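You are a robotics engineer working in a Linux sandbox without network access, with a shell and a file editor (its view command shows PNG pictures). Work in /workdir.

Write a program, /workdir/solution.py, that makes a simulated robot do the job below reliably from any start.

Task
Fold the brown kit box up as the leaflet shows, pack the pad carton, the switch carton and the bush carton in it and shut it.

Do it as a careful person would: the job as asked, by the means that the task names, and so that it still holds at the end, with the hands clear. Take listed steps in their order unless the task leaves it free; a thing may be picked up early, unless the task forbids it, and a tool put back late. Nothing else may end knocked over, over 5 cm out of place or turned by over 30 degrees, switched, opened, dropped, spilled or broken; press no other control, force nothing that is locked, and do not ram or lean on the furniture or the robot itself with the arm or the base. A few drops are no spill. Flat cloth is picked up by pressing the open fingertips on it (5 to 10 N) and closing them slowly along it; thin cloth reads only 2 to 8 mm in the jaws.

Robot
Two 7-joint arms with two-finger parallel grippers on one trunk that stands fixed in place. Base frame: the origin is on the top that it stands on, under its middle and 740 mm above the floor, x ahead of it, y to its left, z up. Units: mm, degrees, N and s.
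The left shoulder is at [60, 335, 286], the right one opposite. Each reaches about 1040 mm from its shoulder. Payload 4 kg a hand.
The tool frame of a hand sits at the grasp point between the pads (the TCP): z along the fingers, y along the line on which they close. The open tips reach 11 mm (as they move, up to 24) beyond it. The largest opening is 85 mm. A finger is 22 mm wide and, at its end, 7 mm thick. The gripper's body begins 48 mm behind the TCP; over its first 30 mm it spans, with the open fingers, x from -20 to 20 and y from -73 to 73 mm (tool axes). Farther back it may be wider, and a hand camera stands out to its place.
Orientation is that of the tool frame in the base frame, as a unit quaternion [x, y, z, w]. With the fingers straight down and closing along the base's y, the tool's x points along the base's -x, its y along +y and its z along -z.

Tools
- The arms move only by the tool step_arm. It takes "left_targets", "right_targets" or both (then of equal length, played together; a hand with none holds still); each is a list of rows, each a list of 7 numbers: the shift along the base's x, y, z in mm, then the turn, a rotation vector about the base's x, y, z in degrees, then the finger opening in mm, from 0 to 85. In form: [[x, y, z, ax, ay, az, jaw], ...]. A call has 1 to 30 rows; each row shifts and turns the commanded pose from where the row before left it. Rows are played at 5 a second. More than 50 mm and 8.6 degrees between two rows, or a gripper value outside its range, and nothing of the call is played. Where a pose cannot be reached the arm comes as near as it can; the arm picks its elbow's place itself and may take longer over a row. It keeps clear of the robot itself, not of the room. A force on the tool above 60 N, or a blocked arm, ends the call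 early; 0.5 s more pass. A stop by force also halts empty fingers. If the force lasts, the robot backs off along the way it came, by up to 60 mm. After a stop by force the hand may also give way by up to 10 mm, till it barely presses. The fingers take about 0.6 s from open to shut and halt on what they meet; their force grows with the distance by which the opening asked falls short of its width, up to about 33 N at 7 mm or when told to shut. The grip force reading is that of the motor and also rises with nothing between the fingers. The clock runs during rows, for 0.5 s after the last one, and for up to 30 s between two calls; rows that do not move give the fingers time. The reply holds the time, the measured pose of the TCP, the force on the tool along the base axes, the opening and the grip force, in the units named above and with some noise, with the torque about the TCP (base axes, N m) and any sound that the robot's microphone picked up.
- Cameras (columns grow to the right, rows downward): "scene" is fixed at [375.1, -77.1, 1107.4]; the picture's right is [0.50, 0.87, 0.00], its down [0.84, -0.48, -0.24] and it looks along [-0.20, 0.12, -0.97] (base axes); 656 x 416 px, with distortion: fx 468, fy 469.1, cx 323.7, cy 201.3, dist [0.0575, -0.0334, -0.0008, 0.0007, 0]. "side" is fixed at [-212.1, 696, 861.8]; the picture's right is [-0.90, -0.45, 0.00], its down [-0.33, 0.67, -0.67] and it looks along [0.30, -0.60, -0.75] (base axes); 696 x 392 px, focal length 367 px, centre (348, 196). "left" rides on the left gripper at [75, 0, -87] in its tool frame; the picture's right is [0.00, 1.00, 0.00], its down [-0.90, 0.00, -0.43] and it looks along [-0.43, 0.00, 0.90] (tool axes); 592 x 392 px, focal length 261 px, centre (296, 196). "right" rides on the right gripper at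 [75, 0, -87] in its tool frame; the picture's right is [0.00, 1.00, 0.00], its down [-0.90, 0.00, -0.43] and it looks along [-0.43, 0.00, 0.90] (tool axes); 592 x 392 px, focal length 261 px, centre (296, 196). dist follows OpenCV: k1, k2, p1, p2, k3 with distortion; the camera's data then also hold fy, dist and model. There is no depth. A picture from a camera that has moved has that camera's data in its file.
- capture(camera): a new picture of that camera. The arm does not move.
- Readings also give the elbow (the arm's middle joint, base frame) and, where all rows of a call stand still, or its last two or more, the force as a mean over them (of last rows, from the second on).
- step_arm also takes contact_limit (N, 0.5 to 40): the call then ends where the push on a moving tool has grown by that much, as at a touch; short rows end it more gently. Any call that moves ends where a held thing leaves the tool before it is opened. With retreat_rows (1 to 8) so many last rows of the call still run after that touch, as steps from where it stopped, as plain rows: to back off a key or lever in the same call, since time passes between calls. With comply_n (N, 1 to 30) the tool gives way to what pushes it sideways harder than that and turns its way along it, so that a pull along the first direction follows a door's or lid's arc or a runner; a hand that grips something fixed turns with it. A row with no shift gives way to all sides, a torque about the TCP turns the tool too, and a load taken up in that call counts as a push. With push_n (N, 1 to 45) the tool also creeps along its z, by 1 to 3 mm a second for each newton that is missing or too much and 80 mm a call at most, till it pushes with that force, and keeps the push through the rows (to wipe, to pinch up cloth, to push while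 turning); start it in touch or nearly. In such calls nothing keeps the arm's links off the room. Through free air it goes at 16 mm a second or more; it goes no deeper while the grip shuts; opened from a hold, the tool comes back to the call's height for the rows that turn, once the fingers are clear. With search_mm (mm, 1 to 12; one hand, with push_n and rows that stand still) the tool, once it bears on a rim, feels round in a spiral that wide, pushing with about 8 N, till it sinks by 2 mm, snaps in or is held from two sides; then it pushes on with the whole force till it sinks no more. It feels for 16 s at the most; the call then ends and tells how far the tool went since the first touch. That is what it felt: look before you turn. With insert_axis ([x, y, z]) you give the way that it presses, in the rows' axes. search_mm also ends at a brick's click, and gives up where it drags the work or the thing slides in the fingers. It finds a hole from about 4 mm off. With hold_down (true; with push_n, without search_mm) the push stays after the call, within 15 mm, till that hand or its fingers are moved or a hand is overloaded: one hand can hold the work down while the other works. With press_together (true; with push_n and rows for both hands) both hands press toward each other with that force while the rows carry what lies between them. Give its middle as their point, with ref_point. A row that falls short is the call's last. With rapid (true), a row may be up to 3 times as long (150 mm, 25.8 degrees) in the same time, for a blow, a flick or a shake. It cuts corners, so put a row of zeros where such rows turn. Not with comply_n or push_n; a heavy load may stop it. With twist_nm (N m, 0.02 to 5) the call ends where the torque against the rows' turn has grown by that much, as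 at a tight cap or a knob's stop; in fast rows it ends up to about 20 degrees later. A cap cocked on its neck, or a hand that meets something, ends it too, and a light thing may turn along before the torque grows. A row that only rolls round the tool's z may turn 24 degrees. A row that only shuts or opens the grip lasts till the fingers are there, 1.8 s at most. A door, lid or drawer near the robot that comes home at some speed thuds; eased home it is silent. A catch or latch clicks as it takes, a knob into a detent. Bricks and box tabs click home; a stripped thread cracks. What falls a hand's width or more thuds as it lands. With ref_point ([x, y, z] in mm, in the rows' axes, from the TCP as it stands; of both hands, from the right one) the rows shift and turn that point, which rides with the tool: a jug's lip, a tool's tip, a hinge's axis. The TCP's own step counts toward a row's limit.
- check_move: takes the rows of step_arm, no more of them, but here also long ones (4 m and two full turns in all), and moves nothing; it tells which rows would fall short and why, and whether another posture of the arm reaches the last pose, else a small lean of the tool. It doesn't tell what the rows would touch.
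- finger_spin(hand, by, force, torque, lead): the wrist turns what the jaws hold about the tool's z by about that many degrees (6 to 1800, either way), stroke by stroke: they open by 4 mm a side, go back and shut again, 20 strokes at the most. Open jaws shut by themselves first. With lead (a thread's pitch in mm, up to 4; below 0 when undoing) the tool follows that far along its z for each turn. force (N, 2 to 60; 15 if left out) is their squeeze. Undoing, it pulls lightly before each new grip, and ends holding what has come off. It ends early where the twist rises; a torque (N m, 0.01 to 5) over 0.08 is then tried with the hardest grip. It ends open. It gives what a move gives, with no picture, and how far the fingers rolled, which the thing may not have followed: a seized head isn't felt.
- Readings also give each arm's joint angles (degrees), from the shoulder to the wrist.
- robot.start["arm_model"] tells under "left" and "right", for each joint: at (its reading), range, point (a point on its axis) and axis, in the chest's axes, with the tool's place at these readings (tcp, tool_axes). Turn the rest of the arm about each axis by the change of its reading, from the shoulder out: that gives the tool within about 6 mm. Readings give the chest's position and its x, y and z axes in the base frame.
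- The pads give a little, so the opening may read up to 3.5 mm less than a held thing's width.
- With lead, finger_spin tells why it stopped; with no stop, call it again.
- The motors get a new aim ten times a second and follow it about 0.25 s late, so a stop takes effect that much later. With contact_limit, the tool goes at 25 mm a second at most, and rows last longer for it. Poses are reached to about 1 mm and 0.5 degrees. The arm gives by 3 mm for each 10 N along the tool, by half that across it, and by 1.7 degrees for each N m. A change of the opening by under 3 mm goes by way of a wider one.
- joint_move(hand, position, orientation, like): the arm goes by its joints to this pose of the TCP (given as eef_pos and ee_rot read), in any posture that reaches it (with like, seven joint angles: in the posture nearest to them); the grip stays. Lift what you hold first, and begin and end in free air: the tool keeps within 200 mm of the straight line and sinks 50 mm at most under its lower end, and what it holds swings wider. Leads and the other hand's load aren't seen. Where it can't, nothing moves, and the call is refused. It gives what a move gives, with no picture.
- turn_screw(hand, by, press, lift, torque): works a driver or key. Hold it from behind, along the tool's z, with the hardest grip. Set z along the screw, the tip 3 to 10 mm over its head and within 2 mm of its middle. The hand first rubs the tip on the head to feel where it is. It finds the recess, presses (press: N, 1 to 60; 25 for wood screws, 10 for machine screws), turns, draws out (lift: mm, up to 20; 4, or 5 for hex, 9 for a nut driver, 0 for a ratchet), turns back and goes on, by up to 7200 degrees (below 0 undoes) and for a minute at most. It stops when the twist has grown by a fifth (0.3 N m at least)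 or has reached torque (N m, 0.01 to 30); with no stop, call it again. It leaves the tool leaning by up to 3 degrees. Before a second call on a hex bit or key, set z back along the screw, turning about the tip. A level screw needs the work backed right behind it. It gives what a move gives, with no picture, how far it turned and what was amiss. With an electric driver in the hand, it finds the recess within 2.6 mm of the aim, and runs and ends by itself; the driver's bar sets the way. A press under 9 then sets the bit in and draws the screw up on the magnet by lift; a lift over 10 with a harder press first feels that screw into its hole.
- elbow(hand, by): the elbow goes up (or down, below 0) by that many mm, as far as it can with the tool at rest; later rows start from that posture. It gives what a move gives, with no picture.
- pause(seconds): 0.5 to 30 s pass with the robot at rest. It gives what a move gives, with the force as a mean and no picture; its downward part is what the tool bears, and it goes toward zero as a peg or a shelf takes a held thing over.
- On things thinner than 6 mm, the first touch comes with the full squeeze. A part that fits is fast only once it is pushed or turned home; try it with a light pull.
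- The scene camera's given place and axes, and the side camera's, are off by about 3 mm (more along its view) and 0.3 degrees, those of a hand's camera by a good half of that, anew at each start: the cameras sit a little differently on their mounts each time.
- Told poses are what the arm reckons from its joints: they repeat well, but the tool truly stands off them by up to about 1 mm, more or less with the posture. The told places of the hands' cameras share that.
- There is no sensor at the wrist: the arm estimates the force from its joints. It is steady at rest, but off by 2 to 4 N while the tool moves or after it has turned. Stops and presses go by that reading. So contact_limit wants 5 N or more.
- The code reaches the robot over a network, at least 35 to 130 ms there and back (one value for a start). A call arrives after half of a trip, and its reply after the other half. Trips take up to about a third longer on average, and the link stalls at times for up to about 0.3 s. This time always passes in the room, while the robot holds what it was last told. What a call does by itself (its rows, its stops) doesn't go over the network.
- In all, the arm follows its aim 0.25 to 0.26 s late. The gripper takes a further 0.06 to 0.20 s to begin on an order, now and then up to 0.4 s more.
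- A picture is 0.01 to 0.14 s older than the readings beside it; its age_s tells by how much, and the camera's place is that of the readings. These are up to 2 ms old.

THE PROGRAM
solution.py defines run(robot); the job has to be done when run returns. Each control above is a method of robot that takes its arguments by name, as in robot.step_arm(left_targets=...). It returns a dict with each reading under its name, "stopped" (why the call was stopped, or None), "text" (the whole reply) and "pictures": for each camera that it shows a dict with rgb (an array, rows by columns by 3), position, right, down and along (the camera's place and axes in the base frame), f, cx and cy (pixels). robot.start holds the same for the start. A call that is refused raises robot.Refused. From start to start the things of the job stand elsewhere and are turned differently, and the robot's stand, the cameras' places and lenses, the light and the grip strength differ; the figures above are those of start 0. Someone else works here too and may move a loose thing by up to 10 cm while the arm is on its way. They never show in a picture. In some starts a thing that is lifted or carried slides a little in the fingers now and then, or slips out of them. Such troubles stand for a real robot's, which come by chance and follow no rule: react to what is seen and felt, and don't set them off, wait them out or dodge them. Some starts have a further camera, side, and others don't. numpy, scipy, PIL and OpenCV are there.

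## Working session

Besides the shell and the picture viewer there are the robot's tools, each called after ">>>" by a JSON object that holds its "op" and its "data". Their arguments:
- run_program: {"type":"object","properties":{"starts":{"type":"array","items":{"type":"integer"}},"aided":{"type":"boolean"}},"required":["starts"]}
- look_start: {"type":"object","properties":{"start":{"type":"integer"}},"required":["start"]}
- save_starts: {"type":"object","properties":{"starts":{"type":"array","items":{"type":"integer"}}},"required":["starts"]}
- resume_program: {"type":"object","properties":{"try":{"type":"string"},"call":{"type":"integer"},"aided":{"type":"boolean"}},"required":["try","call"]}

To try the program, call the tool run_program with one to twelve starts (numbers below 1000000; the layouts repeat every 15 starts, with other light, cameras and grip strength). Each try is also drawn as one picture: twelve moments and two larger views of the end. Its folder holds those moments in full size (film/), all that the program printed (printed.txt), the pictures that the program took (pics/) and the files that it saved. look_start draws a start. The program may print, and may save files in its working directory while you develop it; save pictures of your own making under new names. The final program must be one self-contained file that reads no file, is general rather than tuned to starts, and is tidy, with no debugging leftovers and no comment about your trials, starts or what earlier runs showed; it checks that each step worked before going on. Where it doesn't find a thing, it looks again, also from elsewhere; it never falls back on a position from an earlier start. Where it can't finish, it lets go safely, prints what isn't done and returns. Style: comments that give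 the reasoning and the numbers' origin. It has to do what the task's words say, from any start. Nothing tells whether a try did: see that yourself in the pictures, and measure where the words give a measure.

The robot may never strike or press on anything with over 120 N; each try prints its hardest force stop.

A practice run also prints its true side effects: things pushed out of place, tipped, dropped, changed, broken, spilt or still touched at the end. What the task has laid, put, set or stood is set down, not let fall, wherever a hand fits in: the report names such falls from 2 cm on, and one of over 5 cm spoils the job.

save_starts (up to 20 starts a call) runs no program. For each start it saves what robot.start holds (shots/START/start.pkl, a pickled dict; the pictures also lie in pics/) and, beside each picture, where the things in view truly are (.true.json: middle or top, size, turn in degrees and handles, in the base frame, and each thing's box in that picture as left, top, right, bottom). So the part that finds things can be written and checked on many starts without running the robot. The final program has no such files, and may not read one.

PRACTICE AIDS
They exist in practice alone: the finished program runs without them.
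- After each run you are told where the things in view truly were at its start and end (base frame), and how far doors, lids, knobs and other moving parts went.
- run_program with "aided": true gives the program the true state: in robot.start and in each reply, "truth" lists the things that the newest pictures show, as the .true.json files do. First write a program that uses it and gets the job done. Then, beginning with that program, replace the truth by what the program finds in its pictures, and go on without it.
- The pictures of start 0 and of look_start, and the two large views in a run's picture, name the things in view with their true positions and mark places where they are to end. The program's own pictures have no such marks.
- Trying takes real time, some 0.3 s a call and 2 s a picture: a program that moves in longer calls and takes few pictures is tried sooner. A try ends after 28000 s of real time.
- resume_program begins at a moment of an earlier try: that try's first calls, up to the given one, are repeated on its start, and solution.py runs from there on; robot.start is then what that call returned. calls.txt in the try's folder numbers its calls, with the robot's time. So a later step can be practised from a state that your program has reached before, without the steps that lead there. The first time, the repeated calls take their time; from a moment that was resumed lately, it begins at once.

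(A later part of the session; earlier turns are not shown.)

View /workdir/tmp/a.jpg

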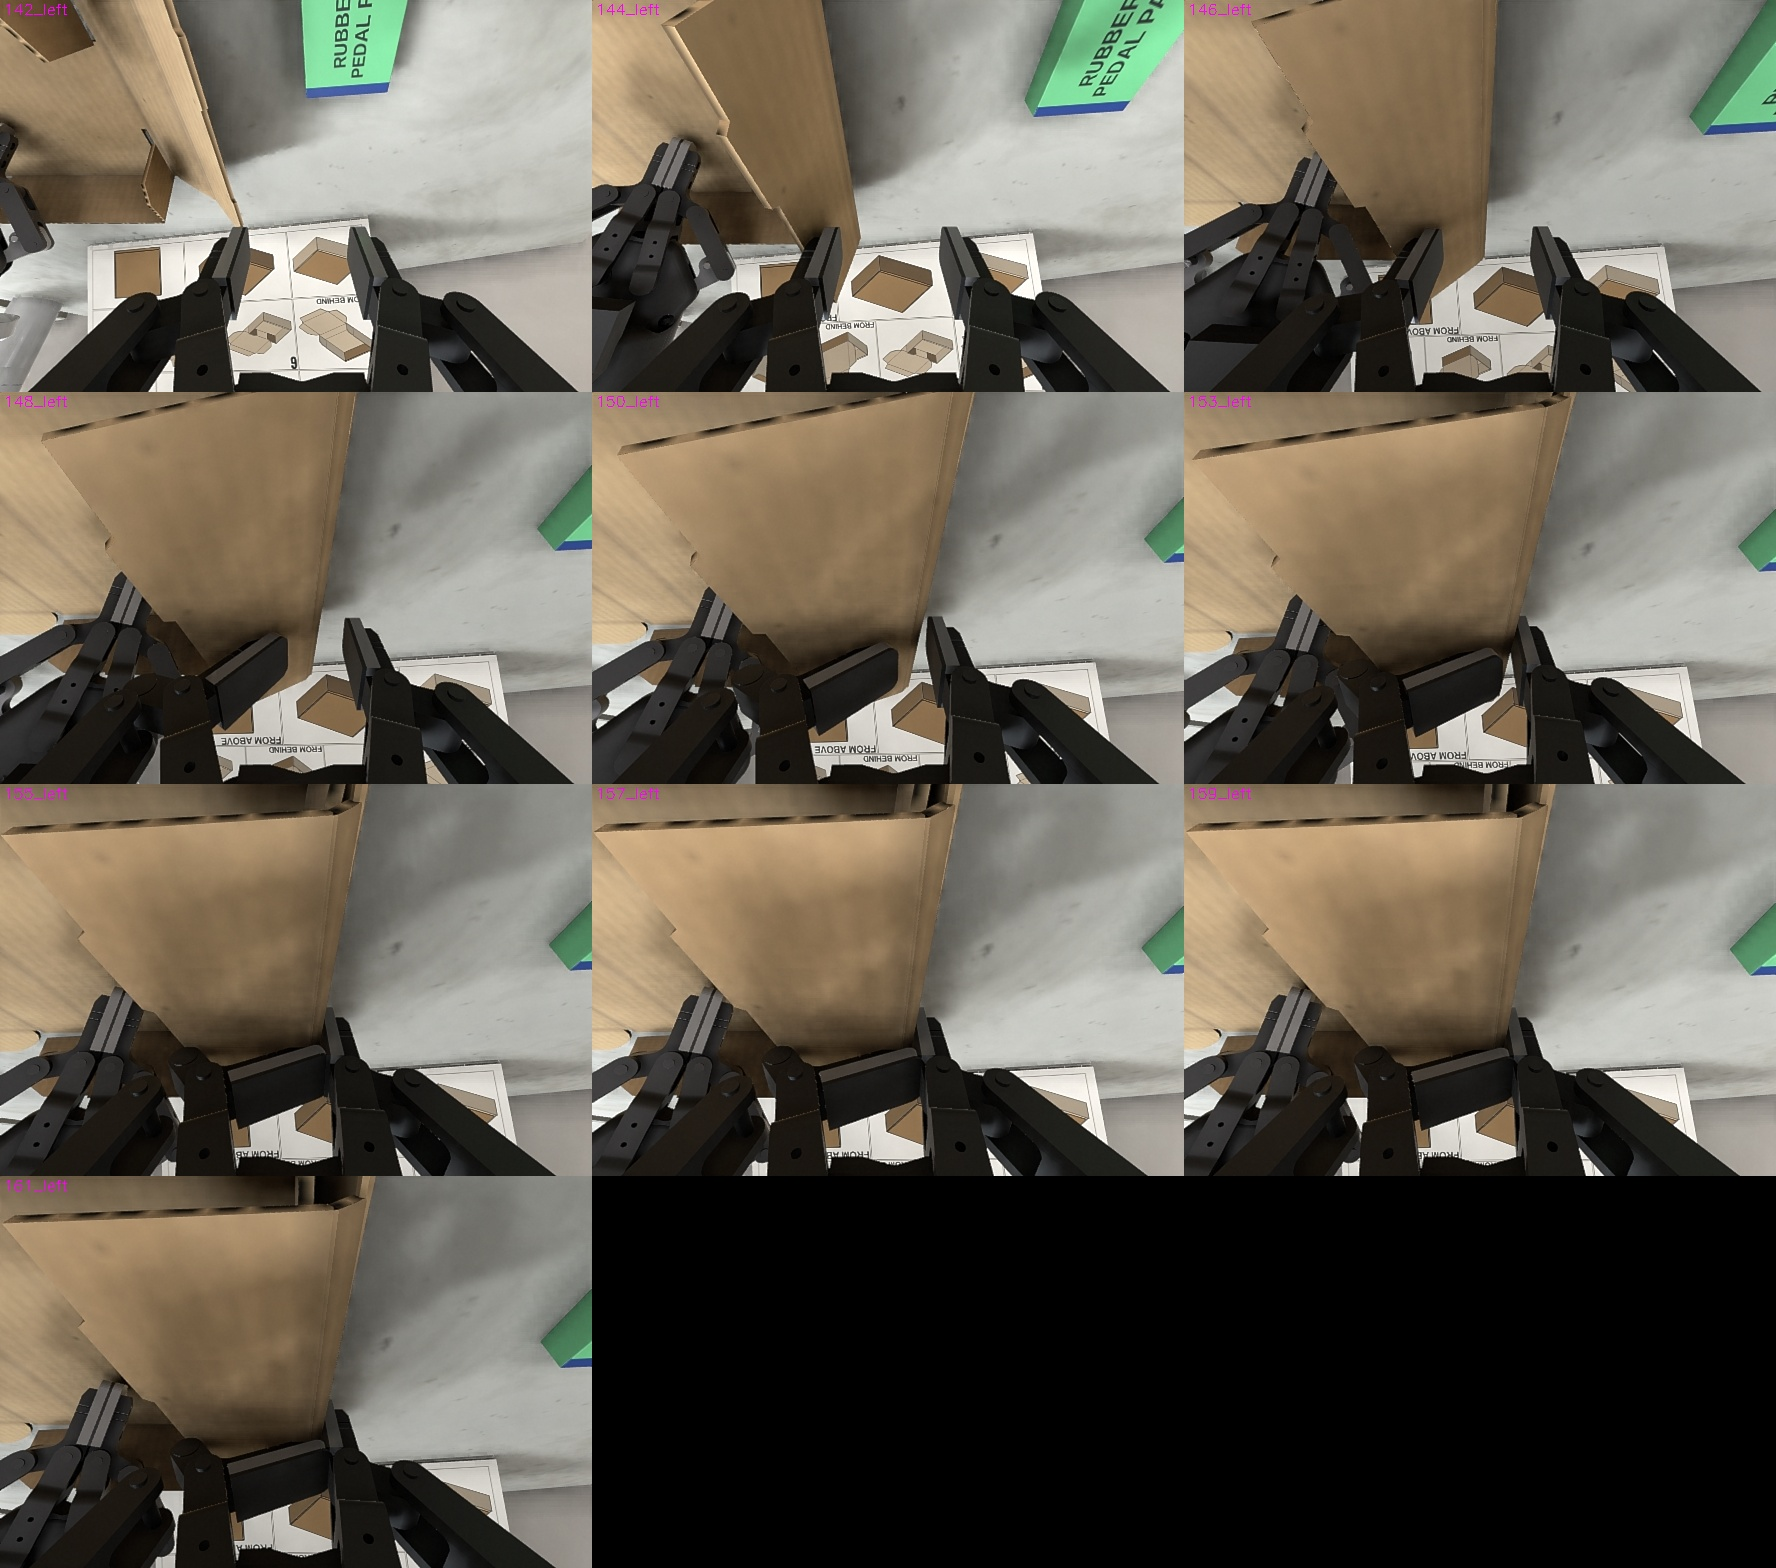

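```bash
cd /workdir && ls && wc -l src/*.py *.py
```

```text
build
dev.py
e.py
f
kin.py
lay.py
lg
maps.py
pics
prim.py
runs
sh
shots
sim.py
solution.py
src
start0
t0.py
t1.py
t2.py
tmp
vis.py
   133 src/p1_geometry.py
   329 src/p2_arm.py
    90 src/p3_box.py
   164 src/p4_jobs.py
    29 src/x_dev.py
    62 dev.py
     3 e.py
    46 kin.py
    14 lay.py
    11 maps.py
    74 prim.py
   121 sim.py
   822 solution.py
    19 t0.py
    30 t1.py
    18 t2.py
    22 vis.py
  1987 total
```

```bash
cd /workdir && cat src/p1_geometry.py src/p3_box.py
```

```text
import itertools
import re
from collections import namedtuple

import cv2
import numpy as np
from scipy import ndimage, optimize
from scipy.spatial.distance import cdist
from scipy.spatial.transform import Rotation

# ---------------------------------------------------------------- geometry

X, Y, Z = np.eye(3)
HANDS = ("left", "right")
OTHER = {"left": "right", "right": "left"}
Pose = namedtuple("Pose", "p R jaw")  # a hand: TCP, tool axes as columns, opening


class Trouble(Exception):
    """A step could not be done."""


def _turn(degrees, i, j):
    a = np.radians(degrees)
    m = np.zeros(np.shape(a) + (3, 3))
    m[..., 3 - i - j, 3 - i - j] = 1
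    m[..., i, i] = m[..., j, j] = np.cos(a)
    m[..., j, i] = np.sin(a)
    m[..., i, j] = -m[..., j, i]
    return m


def rx(degrees):
    return _turn(degrees, 1, 2)


def ry(degrees):
    return _turn(degrees, 2, 0)


def rz(degrees):
    return _turn(degrees, 0, 1)


def about(axis, degrees):
    return Rotation.from_rotvec(np.asarray(axis, float) * degrees, degrees=True).as_matrix()


def sin(degrees):
    return np.sin(np.radians(degrees))


def cos(degrees):
    return np.cos(np.radians(degrees))


def atan2(y, x):
    return np.degrees(np.arctan2(y, x))


def acos(x):
    return np.degrees(np.arccos(np.clip(x, -1, 1)))


def wrap(degrees):
    return (degrees + 180) % 360 - 180


def norm(v):
    return np.sqrt(np.einsum("...i,...i->...", v, v))


def unit(v):
    v = np.asarray(v, float)
    return v / np.maximum(norm(v), 1e-9)[..., None]


def turn_between(r0, r1):
    return Rotation.from_matrix(r1 @ r0.T).as_rotvec(degrees=True)


class Place(namedtuple("Place", "x y yaw")):
    """Where a thing lies on the bench."""

    def to_base(self, points):
        return np.asarray(points, float) @ rz(self.yaw).T + [self.x, self.y, 0]

    def from_base(self, points):
        return (np.asarray(points, float) - [self.x, self.y, 0]) @ rz(self.yaw)

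    def pose(self, pose):
        return Pose(self.to_base(pose.p), rz(self.yaw) @ pose.R, pose.jaw)


def between(a, b, mm, degrees, jaw=85.0):
    """The poses after a up to b, in steps no longer than those given."""
    turn = turn_between(a.R, b.R)
    n = int(max(norm(b.p - a.p) / mm, norm(turn) / degrees, abs(b.jaw - a.jaw) / jaw)) + 1
    return [Pose(a.p + (b.p - a.p) * t, about(turn, t) @ a.R, a.jaw + (b.jaw - a.jaw) * t)
            for t in np.arange(1, n + 1) / n]


def filled(path, mm=25.0, degrees=8.0):
    return path[:1] + [p for a, b in zip(path, path[1:]) for p in between(a, b, mm, degrees)]


def stacked(paths):
    """Paths of equal length as one Pose of arrays (step, path, ...)."""
    return Pose(*(np.array([[pose[k] for pose in step] for step in zip(*paths)]) for k in range(3)))


def shifted(pose, by):
    return Pose(pose.p + by, pose.R, pose.jaw)


def reach(jaw):
    """How far the fingertips stand beyond the TCP: they swing on links of 57.5 mm,
    from 11 mm when open to 24 mm when shut."""
    return np.sqrt(57.5 ** 2 - (jaw / 2 - 5.5) ** 2) - 33.0


def tip_at(point, axes, jaw, y=0.0, x=0.0):
    """The pose that puts the spot (x, y) of the fingertips' plane at a point."""
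    return Pose(np.asarray(point, float) - axes @ [x, y, reach(jaw)], axes, float(jaw))


def facing(z, x):
    """Tool axes with the fingers along z and the camera towards x."""
    z = unit(z)
    x = unit(x - z * np.dot(x, z))
    return np.column_stack([x, np.cross(z, x), z])


# ---------------------------------------------------------------- the box

# The flat blank as measured in the hand cameras' pictures. Box frame: the origin is under the
# middle of the floor, x points to the right side and y to the lid. The card is 3 mm thick and
# bends about its middle. pivot is a point of a panel's crease, out leads away from the crease.
CARD = 3.0
Panel = namedtuple("Panel", "parent pivot out length outline")


def _panels():
    def across(half):
        return half + [(-x, y) for x, y in half[::-1]]

    table = {
        "floor": (None, (0, 0), (0, 1), across([(96.5, -86.5), (96.5, 86.9)])),
        "front wall": ("floor", (0, -86.5), (0, -1), across([(97.5, -139.6), (97.5, -86.5)])),
        "wall top": ("front wall", (0, -139.6), (0, -1), across([(93.5, -146.4), (93.5, -139.6)])),
        "inner wall": ("wall top", (0, -146.4), (0, -1), across([(91.5, -197.5), (93.5, -146.4)])),
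        "back wall": ("floor", (0, 86.9), (0, 1), across([(97, 86.9), (97, 139.8)])),
        "lid": ("back wall", (0, 139.8), (0, 1), across([(92.2, 139.8), (92.2, 302.7)])),
        "flap": ("lid", (0, 302.7), (0, 1), across([(86, 302.7), (76, 346.7)]))}
    ear = [(100, 83.2), (148.3, 83.2), (148.3, 125), (138, 142.5), (100, 142.5)]
    wing = [(92.2, 146), (100, 147), (110, 154), (120, 165), (136, 194), (136, 277), (92.2, 295)]
    side = [(96.5, -84.5), (149.7, -84.5), (149.7, 84.5), (96.5, 84.5)]
    for which, s in (("left", -1), ("right", 1)):
        table[which + " side"] = ("floor", (96.5 * s, 0), (s, 0), np.multiply(side, [s, 1])[::s])
        table[which + " wing"] = ("lid", (92.2 * s, 235), (s, 0), np.multiply(wing, [s, 1])[::s])
        for end, e in (("front", -1), ("back", 1)):
            table["%s %s ear" % (which, end)] = (which + " side", (96.5 * s, 83.2 * e), (0, e),
                                                 np.multiply(ear, [s, e])[::s * e])
    panels = {}
    for name, (parent, pivot, out, outline) in table.items():
        pivot, out = np.r_[pivot, CARD / 2], np.r_[out, 0.0]
        outline = np.c_[outline, np.full(len(outline), CARD / 2)]
        panels[name] = Panel(parent, pivot, out, ((outline - pivot) @ out).max(), outline)
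    return panels


PANELS = _panels()


def frames(angles):
    """For each panel, the turn and the shift that take it from the flat blank to its place
    when the creases are at these angles (flat where none is given)."""
    found = {"floor": (np.eye(3), np.zeros(3))}
    for name, panel in PANELS.items():
        if panel.parent:
            turn, shift = found[panel.parent]
            own = turn @ about(np.cross(panel.out, Z), angles.get(name, 0.0))
            found[name] = own, shift + (turn - own) @ panel.pivot
    return found


def _dots(outline, step=14.0):
    rim = [a + (b - a) * t for a, b in zip(outline, np.roll(outline, -1, 0))
           for t in np.linspace(0, 1, int(norm(b - a) / step) + 1, endpoint=False)]
    low, high = outline.min(0), outline.max(0)
    inner = [(x, y, CARD / 2) for x in np.arange(low[0], high[0], 1.6 * step)
             for y in np.arange(low[1], high[1], 1.6 * step)
             if cv2.pointPolygonTest(outline[:, :2].astype(np.float32), (x, y), True) > 8]
    return np.array(rim + inner)


DOTS = {name: _dots(panel.outline) for name, panel in PANELS.items()}


def card_dots(*states, above=-1.0):
    """Dots all over the card (box frame) in each of these states, above a height."""
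    dots = np.vstack([DOTS[name] @ turn.T + shift
                      for angles in states for name, (turn, shift) in frames(angles).items()])
    return np.unique(dots[dots[:, 2] > above].round(), axis=0)


class Crease:
    """A panel's crease as it lies in the box frame. Its points are given by how far they are
    out (along the unfolded panel), up (where the panel points at 90 degrees) and along it."""

    def __init__(self, name, angles):
        panel = PANELS[name]
        turn, shift = frames(angles)[panel.parent]
        self.origin, self.out, self.up = turn @ panel.pivot + shift, turn @ panel.out, turn @ Z
        self.axis = np.cross(self.out, self.up)

    def point(self, out, up, along=0.0):
        return self.origin + out * self.out + up * self.up + along * self.axis

    def ray(self, degrees):
        return cos(degrees) * self.out + sin(degrees) * self.up
```

```bash
cd /workdir && cat src/p2_arm.py
```

```text
# ---------------------------------------------------------------- the arms

# From robot.start["arm_model"] turned back to zero. The right arm is the left one's
# mirror image and has the same readings.
SHOULDER = np.array([60.0, 330.0, 285.7])
UPPER = np.array([0.0, 11.75, 420.76])
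FORE = np.array([0.0, -12.9, 314.36])
WRIST_TO_TCP = 309.5
LOW = np.array([-175.0, -126, -175, 2, -175, -117, -175])
HIGH = np.array([175.0, 126, 175, 145, 175, 117, 175])
MIRROR = {"left": np.ones(3), "right": np.array([1.0, -1.0, 1.0])}

# Balls (x, y, z, radius; tool frame) that cover the hand, as measured in pictures:
# palm, body, wrist, the block behind, the camera and the wide housing over the camera.
HAND_BALLS = np.array([
    [0, 0, -68, 27], [0, 0, -108, 43], [0, 0, -150, 43], [0, 0, -200, 43], [0, 0, -255, 48],
    [-42, 0, -93, 25], [80, 0, -98, 24], [58, 26, -150, 28], [58, -26, -150, 28]], float)
ARM_RADII = np.array([52.0, 52, 52, 54, 62, 50, 48, 46, 56])
RADII = np.r_[ARM_RADII, HAND_BALLS[:, 3], [13, 13, 21, 21, 20, 20]]
TIPS = slice(18, 20)
Options = namedtuple("Options", "path q merit")

# The robot's fixed parts as rods (end, end, radius), as measured in pictures: the two
# arms' columns, and the camera post's foot, plate, pole and head.
STAND = [((60, 330, 0), (60, 330, 290), 54), ((60, -330, 0), (60, -330, 290), 54),
         ((0, 0, 0), (0, 0, 35), 50), ((-110, 16, 88), (50, 16, 88), 21),
         ((-110, -16, 88), (50, -16, 88), 21), ((-10, 0, 100), (-205, 0, 950), 24),
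         ((-190, -60, 1000), (-190, 60, 1000), 70)]


def forward(hand, q):
    """Elbow, wrist, TCP and tool axes at joint angles q (any number of postures)."""
    q, m = np.asarray(q, float), MIRROR[hand]
    a = rz(-q[..., 0]) @ ry(q[..., 1])
    b = a @ rz(q[..., 2]) @ ry(q[..., 3])
    tool = b @ rz(q[..., 4]) @ ry(q[..., 5]) @ rz(q[..., 6] + 180)
    elbow = SHOULDER + a @ UPPER
    wrist = elbow + b @ FORE
    return elbow * m, wrist * m, (wrist + WRIST_TO_TCP * tool[..., 2]) * m, tool * m * m[:, None]


def postures(hand, p, axes, swivels):
    """Joint angles (..., posture, joint) for any number of poses, with the elbow swung out of
    the upright by each of some angles and the wrist bent either way. A pose out of reach gets
    an elbow that is past its range."""
    m, swivel = MIRROR[hand], np.asarray(swivels, float)[:, None]
    tool = (axes * m * m[:, None])[..., None, :, :]
    aim = wrist = p[..., None, :] * m - WRIST_TO_TCP * tool[..., 2] - SHOULDER
    for _ in range(3):  # the links' small sideways offsets are taken up by iterating
        line, d = unit(aim), np.clip(norm(aim), 110, 735)[..., None]
        side = unit(np.cross(Z, line))
        along = (UPPER[2] ** 2 - FORE[2] ** 2 + d * d) / (2 * d)
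        elbow = along * line + np.sqrt(UPPER[2] ** 2 - along ** 2) * (
            cos(swivel) * np.cross(line, side) + sin(swivel) * side)
        q1, q2 = -atan2(elbow[..., 1], elbow[..., 0]), acos(elbow[..., 2] / UPPER[2])
        a = rz(-q1) @ ry(q2)
        fore = np.einsum("...ji,...j->...i", a, line * d - elbow)
        q3, q4 = atan2(fore[..., 1], fore[..., 0]), acos(fore[..., 2] / FORE[2])
        b = a @ rz(q3) @ ry(q4)
        aim = wrist - UPPER[1] * a[..., 1] - FORE[1] * b[..., 1]
    c = np.swapaxes(b, -1, -2) @ tool * [-1, -1, 1]
    return np.concatenate([np.stack(
        [q1, q2, q3, q4, atan2(way * c[..., 1, 2], way * c[..., 0, 2]), way * acos(c[..., 2, 2]),
         atan2(way * c[..., 2, 1], -way * c[..., 2, 0])], -1) for way in (1, -1)], -2)


def compliance(hand, q):
    """How far the TCP gives (mm) for each newton: the 0.3 mm of the robot's description, and
    more at full stretch, where the four large joints yield (1100 N m a radian, as measured)."""
    levers = (forward(hand, q + 0.01 * np.eye(7)[:4])[2] - forward(hand, q)[2]) / np.radians(0.01)
    return 0.3 * np.eye(3) + levers.T @ levers / 1100e3


def joint_room(q):
    """Degrees left to the nearest end of a joint's range. The folded elbow's count double
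    (that limit is one of distance alone), and a nearly straight elbow counts as an end."""
    room = np.minimum(q - LOW, HIGH - q)
    room[..., 3] = np.minimum(q[..., 3] - 12, 2 * (HIGH[3] - q[..., 3]))
    return room.min(-1)


def follow(hand, q, path):
    """The joint angles (pose, posture, joint) that step_arm takes along a path from each of
    the postures q: it moves the joints as little as it can. Also each posture's worst miss."""
    m, q = MIRROR[hand], np.array(q, float)
    trace, miss = [], np.zeros(len(q))
    for pose in path:
        tool = pose.R * m * m[:, None]
        aim = pose.p * m - WRIST_TO_TCP * tool[:, 2]
        for _ in range(3):
            frames = [rz(-q[:, 0])]
            for k, turn in enumerate((ry, rz, ry, rz, ry, rz), 1):
                frames.append(frames[-1] @ turn(q[:, k]))
            axes = np.stack([f[..., 1 if k % 2 else 2] for k, f in enumerate(frames)], 1)
            axes[:, 0] *= -1
            fore = frames[3] @ FORE
            arm = frames[1] @ UPPER + fore
            levers = np.stack([arm, arm, fore, fore, 0 * arm, 0 * arm, 0 * arm], 1)
            jacobian = np.concatenate([np.cross(axes, levers) / 300, axes], 2)
            d = tool @ np.swapaxes(frames[6] * [-1, -1, 1], 1, 2)
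            twist = np.stack([d[:, 2, 1] - d[:, 1, 2], d[:, 0, 2] - d[:, 2, 0],
                              d[:, 1, 0] - d[:, 0, 1]], 1) / 2
            error = np.concatenate([(aim - SHOULDER - arm) / 300, twist], 1)
            square = np.swapaxes(jacobian, 1, 2) @ jacobian + 1e-3 * np.eye(6)
            q = q + np.degrees((jacobian @ np.linalg.solve(square, error[..., None]))[..., 0])
        miss = np.maximum(miss, 300 * norm(error))
        trace.append(q)
    return np.array(trace), miss


def hand_balls(p, axes, jaw):
    """The middles of the balls that cover a hand; the last six are tips and knuckles."""
    jaw = np.asarray(jaw, float)
    fingers = [np.stack([0 * jaw, way * y, z], -1)
               for y, z in ((jaw / 2 + 4, reach(jaw) - 14), (jaw / 2 + 16, reach(jaw) - 48),
                            (46 + jaw / 6, -62 - jaw / 5)) for way in (1, -1)]
    fixed = np.broadcast_to(HAND_BALLS[:, :3], jaw.shape + (len(HAND_BALLS), 3))
    local = np.concatenate([fixed, np.stack(fingers, -2)], -2)
    return local @ np.swapaxes(axes, -1, -2) + p[..., None, :]


def arm_balls(hand, q, jaw):
    """The middles of the balls (RADII) that cover an arm and its hand."""
    elbow, wrist, p, axes = forward(hand, q)
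    shoulder = SHOULDER * MIRROR[hand]
    links = [shoulder + (elbow - shoulder) * t for t in (0.2, 0.4, 0.6, 0.8, 1.0)]
    links += [elbow + (wrist - elbow) * t for t in (0.25, 0.5, 0.75, 1.0)]
    return np.concatenate([np.stack(links, -2), hand_balls(p, axes, jaw)], -2)


def to_rod(points, a, b):
    d, w = np.subtract(b, a, dtype=float), points - a
    t = np.clip(np.einsum("...i,...i->...", w, d) / norm(d) ** 2, 0, 1)
    return norm(w - t[..., None] * d)


def to_balls(points, middles, radii):
    """Each point's distance from the nearest of some balls."""
    return (cdist(points.reshape(-1, 3), middles) - radii).min(-1).reshape(points.shape[:-1])


class Room:
    """What the arms keep clear of: the bench, the robot's stand, and convex blocks (the
    leaflet, the wall), each given by its faces as rows of outward normal and offset."""

    def __init__(self):
        self.blocks = {}

    def gaps(self, points):
        gap = np.min([to_rod(points, a, b) - r for a, b, r in STAND], 0)
        for faces in self.blocks.values():
            gap = np.minimum(gap, (points @ faces[:, :3].T - faces[:, 3]).max(-1))
        return gap

    def clearance(self, hand, q, jaw, others=(), floor=None):
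        """The least gap between an arm and the room, itself and other sets of balls. Without
        a floor to stay over, the fingers may touch the bench and the hand come close to it."""
        balls = arm_balls(hand, q, jaw)
        gap = self.gaps(balls)
        gap[..., :2] = 500  # the upper arm grows out of its column
        upper = to_rod(balls[..., 9:, :], SHOULDER * MIRROR[hand], balls[..., 4:5, :]) - 50
        gap[..., 9:] = np.minimum(gap[..., 9:], upper)
        if floor is None:
            height = balls[..., 2] + 20
            height[..., TIPS] = 500
        else:
            height = balls[..., 2] - floor
        gap = np.minimum(gap, height)
        for middles, radii in others:
            gap = np.minimum(gap, to_balls(balls, middles, radii))
        return (gap - RADII).min(-1)

    def merit(self, hand, q, jaw, others=()):
        """How good a run of postures (step, ..., joint) is: below 0 it can't be played, at 1
        there is ample room both in the joints and round the arm."""
        leap = np.abs(np.diff(q, axis=0, prepend=q[:1])).max((0, -1))
        merit = np.minimum((joint_room(q).min(0) - 3) / 17, np.minimum((100 - leap) / 40, 1))
        fit = merit > 0
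        if fit.any():
            jaw = np.broadcast_to(jaw, q.shape[:-1])
            gap = self.clearance(hand, q[:, fit], jaw[:, fit], others).min(0)
            merit[fit] = np.minimum(merit[fit], (gap - 6) / 34)
        return merit

    def options(self, hand, paths, others=(), swivels=(-35, 0, 35)):
        """The ways in which an arm could play any of some paths (a Pose of arrays: step, path),
        reckoned with the elbow's swing held fixed: each one's path, postures and merit."""
        span = norm(paths.p - WRIST_TO_TCP * paths.R[..., 2] - SHOULDER * MIRROR[hand])
        near = np.nonzero((span.min(0) > 240) & (span.max(0) < 730))[0]
        q = postures(hand, paths.p[:, near], paths.R[:, near], swivels)
        merit = self.merit(hand, q, paths.jaw[:, near, None], others)
        path, posture = np.nonzero(merit > 0)
        return Options(near[path], q[:, path, posture], merit[path, posture])

    def rehearse(self, hand, q, path, others=()):
        """The postures that an arm will really go through along a path, and their merit."""
        path = filled(path)
        trace, miss = follow(hand, [q], path)
        merit = self.merit(hand, trace, np.array([[pose.jaw] for pose in path]), others)
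        leap = np.abs(np.diff(trace, axis=0, prepend=trace[:1])).max()
        return trace[:, 0], min(merit[0], 2 - miss[0], (40 - leap) / 20)

    def way(self, hand, q0, q1, jaw, others, floor):
        """Postures that lead from q0 to q1 by straight lines in the joints: two random trees
        are grown till they meet, and the result is cut short. None if there is no way."""
        ends = np.array([q0, q1])
        end_gaps = self.clearance(hand, ends, jaw, others, floor)

        def free(a, b):
            line = np.linspace(a, b, int(np.abs(b - a).max() / 2.5) + 2)
            # 35 mm are asked for, less close to an end that has less itself.
            near_end = end_gaps - 2 + 0.6 * np.abs(line[:, None] - ends).max(-1)
            wanted = np.minimum(35, near_end.min(1))
            return (self.clearance(hand, line, jaw, others, floor) >= wanted).all()

        def branch(tree, k):
            return [] if k is None else branch(tree, tree[k][1]) + [tree[k][0]]

        def nearest(tree, q):
            return int(norm((np.array([node for node, _ in tree]) - q) * weight).argmin())

        if free(q0, q1):
            return [q0, q1]
        weight = np.array([1, 1.5, 1, 1.2, 0.6, 0.8, 0.3])
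        chance = np.random.default_rng(0)
        trees = [[(q0, None)], [(q1, None)]]
        for n in range(3000):
            grown, other = trees[n % 2], trees[1 - n % 2]
            aim = q0 + (q1 - q0) * chance.random(7) + chance.normal(0, 15 + n / 60, 7)
            aim[[1, 3]] *= chance.uniform(0.3, 1.0, 2)  # the free space is overhead
            aim = np.clip(aim, LOW + 8, HIGH - 8)
            k = nearest(grown, aim)
            step = aim - grown[k][0]
            new = grown[k][0] + step * min(1, chance.uniform(15, 70) / np.abs(step).max())
            if not free(grown[k][0], new):
                continue
            grown.append((new, k))
            k = nearest(other, new)
            if free(new, other[k][0]):
                found = branch(grown, len(grown) - 1) + branch(other, k)[::-1]
                found = found[::-1] if n % 2 else found
                short, k = [q0], 0
                while k < len(found) - 1:
                    k = next(j for j in range(len(found) - 1, k, -1)
                             if j == k + 1 or free(found[k], found[j]))
                    short.append(found[k])
                return short
        return None


class Arms:
    """Moves the robot, and keeps track of the poses that it has been told."""

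    def __init__(self, robot, room):
        self.robot, self.room = robot, room
        self.reply = robot.pause(seconds=0.5)
        self.told = {hand: self.measured(hand) for hand in HANDS}

    def measured(self, hand):
        return Pose(np.array(self.reply[hand + "_eef_pos"]),
                    Rotation.from_quat(self.reply[hand + "_ee_rot"]).as_matrix(),
                    float(np.clip(self.reply[hand + "_width"], 0, 85)))

    def joints(self, hand):
        return np.array(self.reply[hand + "_joint angles"])

    def force(self, hand):
        return np.array(self.reply[hand + "_wrist_force"])

    def balls(self, hand):
        return arm_balls(hand, self.joints(hand), self.told[hand].jaw), RADII

    def wait(self, seconds):
        self.reply = self.robot.pause(seconds=seconds)

    def resync(self, hand):
        self.told[hand] = self.measured(hand)._replace(jaw=self.told[hand].jaw)

    def play(self, hand, path, mm=10.0, degrees=5.0, jaw=12.0, rest=0, **options):
        """Take a hand through some poses, by at most so much a row. True if it got to the
        end, False if it was stopped or a pose was out of its reach."""
        poses = [p for a, b in zip([self.told[hand]] + path, path)
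                 for p in between(a, b, mm, degrees, jaw)] + [path[-1]] * rest
        while poses:
            poses = between(self.told[hand], poses[0], 45, 8) + poses[1:]
            batch, poses = poses[:30], poses[30:]
            rows = [[*(b.p - a.p).tolist(), *turn_between(a.R, b.R).tolist(),
                     float(np.clip(b.jaw, 0, 85))] for a, b in zip([self.told[hand]] + batch, batch)]
            self.reply = self.robot.step_arm(**{hand + "_targets": rows}, **options)
            self.told[hand], text = batch[-1], self.reply["text"]
            if self.reply["stopped"] or "out of reach" in text:
                row = re.search(r"stopped in row (\d+)", text)
                done = min(int(row.group(1)), len(batch)) if row else len(batch)
                self.told[hand] = batch[done - 1]
                self.resync(hand)
                if "left the tool" not in text:
                    return False
                poses = batch[done - 1:] + poses  # card that was only pressed on is reported too
        return True

    def travel(self, hand, pose, q, things, floor=25.0):
        """Go through free air to a pose in the posture q, clear of some sets of balls."""
        others = [self.balls(OTHER[hand])] + list(things)
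        jaw = self.told[hand].jaw
        way = self.room.way(hand, self.joints(hand), q, jaw, others, floor)
        if way is None:
            raise Trouble("the %s arm finds no free way" % hand)
        for a, b in zip(way, way[1:]):
            # joint_move picks its own way; over short hops that is the straight one.
            hops = np.linspace(a, b, int(np.abs((b - a) * [1, 1, 1, 1, 1, 1, 0.4]).max() / 45) + 2)
            for hop in hops[1:] if np.abs(b - a).max() > 1 else []:
                self.hop(hand, hop)
        if norm(self.told[hand].p - pose.p) > 0.5 or abs(jaw - pose.jaw) > 0.5:
            self.play(hand, [pose], jaw=30)

    def hop(self, hand, q):
        _, _, p, axes = forward(hand, q)
        try:
            self.reply = self.robot.joint_move(
                hand=hand, position=p.tolist(), like=q.tolist(),
                orientation=Rotation.from_matrix(axes).as_quat().tolist())
        except self.robot.Refused as why:
            raise Trouble("the %s arm can't move there: %s" % (hand, why))
        self.told[hand] = Pose(p, axes, self.told[hand].jaw)
        if self.reply["stopped"]:
            self.resync(hand)
            raise Trouble("the %s arm was stopped on its way" % hand)
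```

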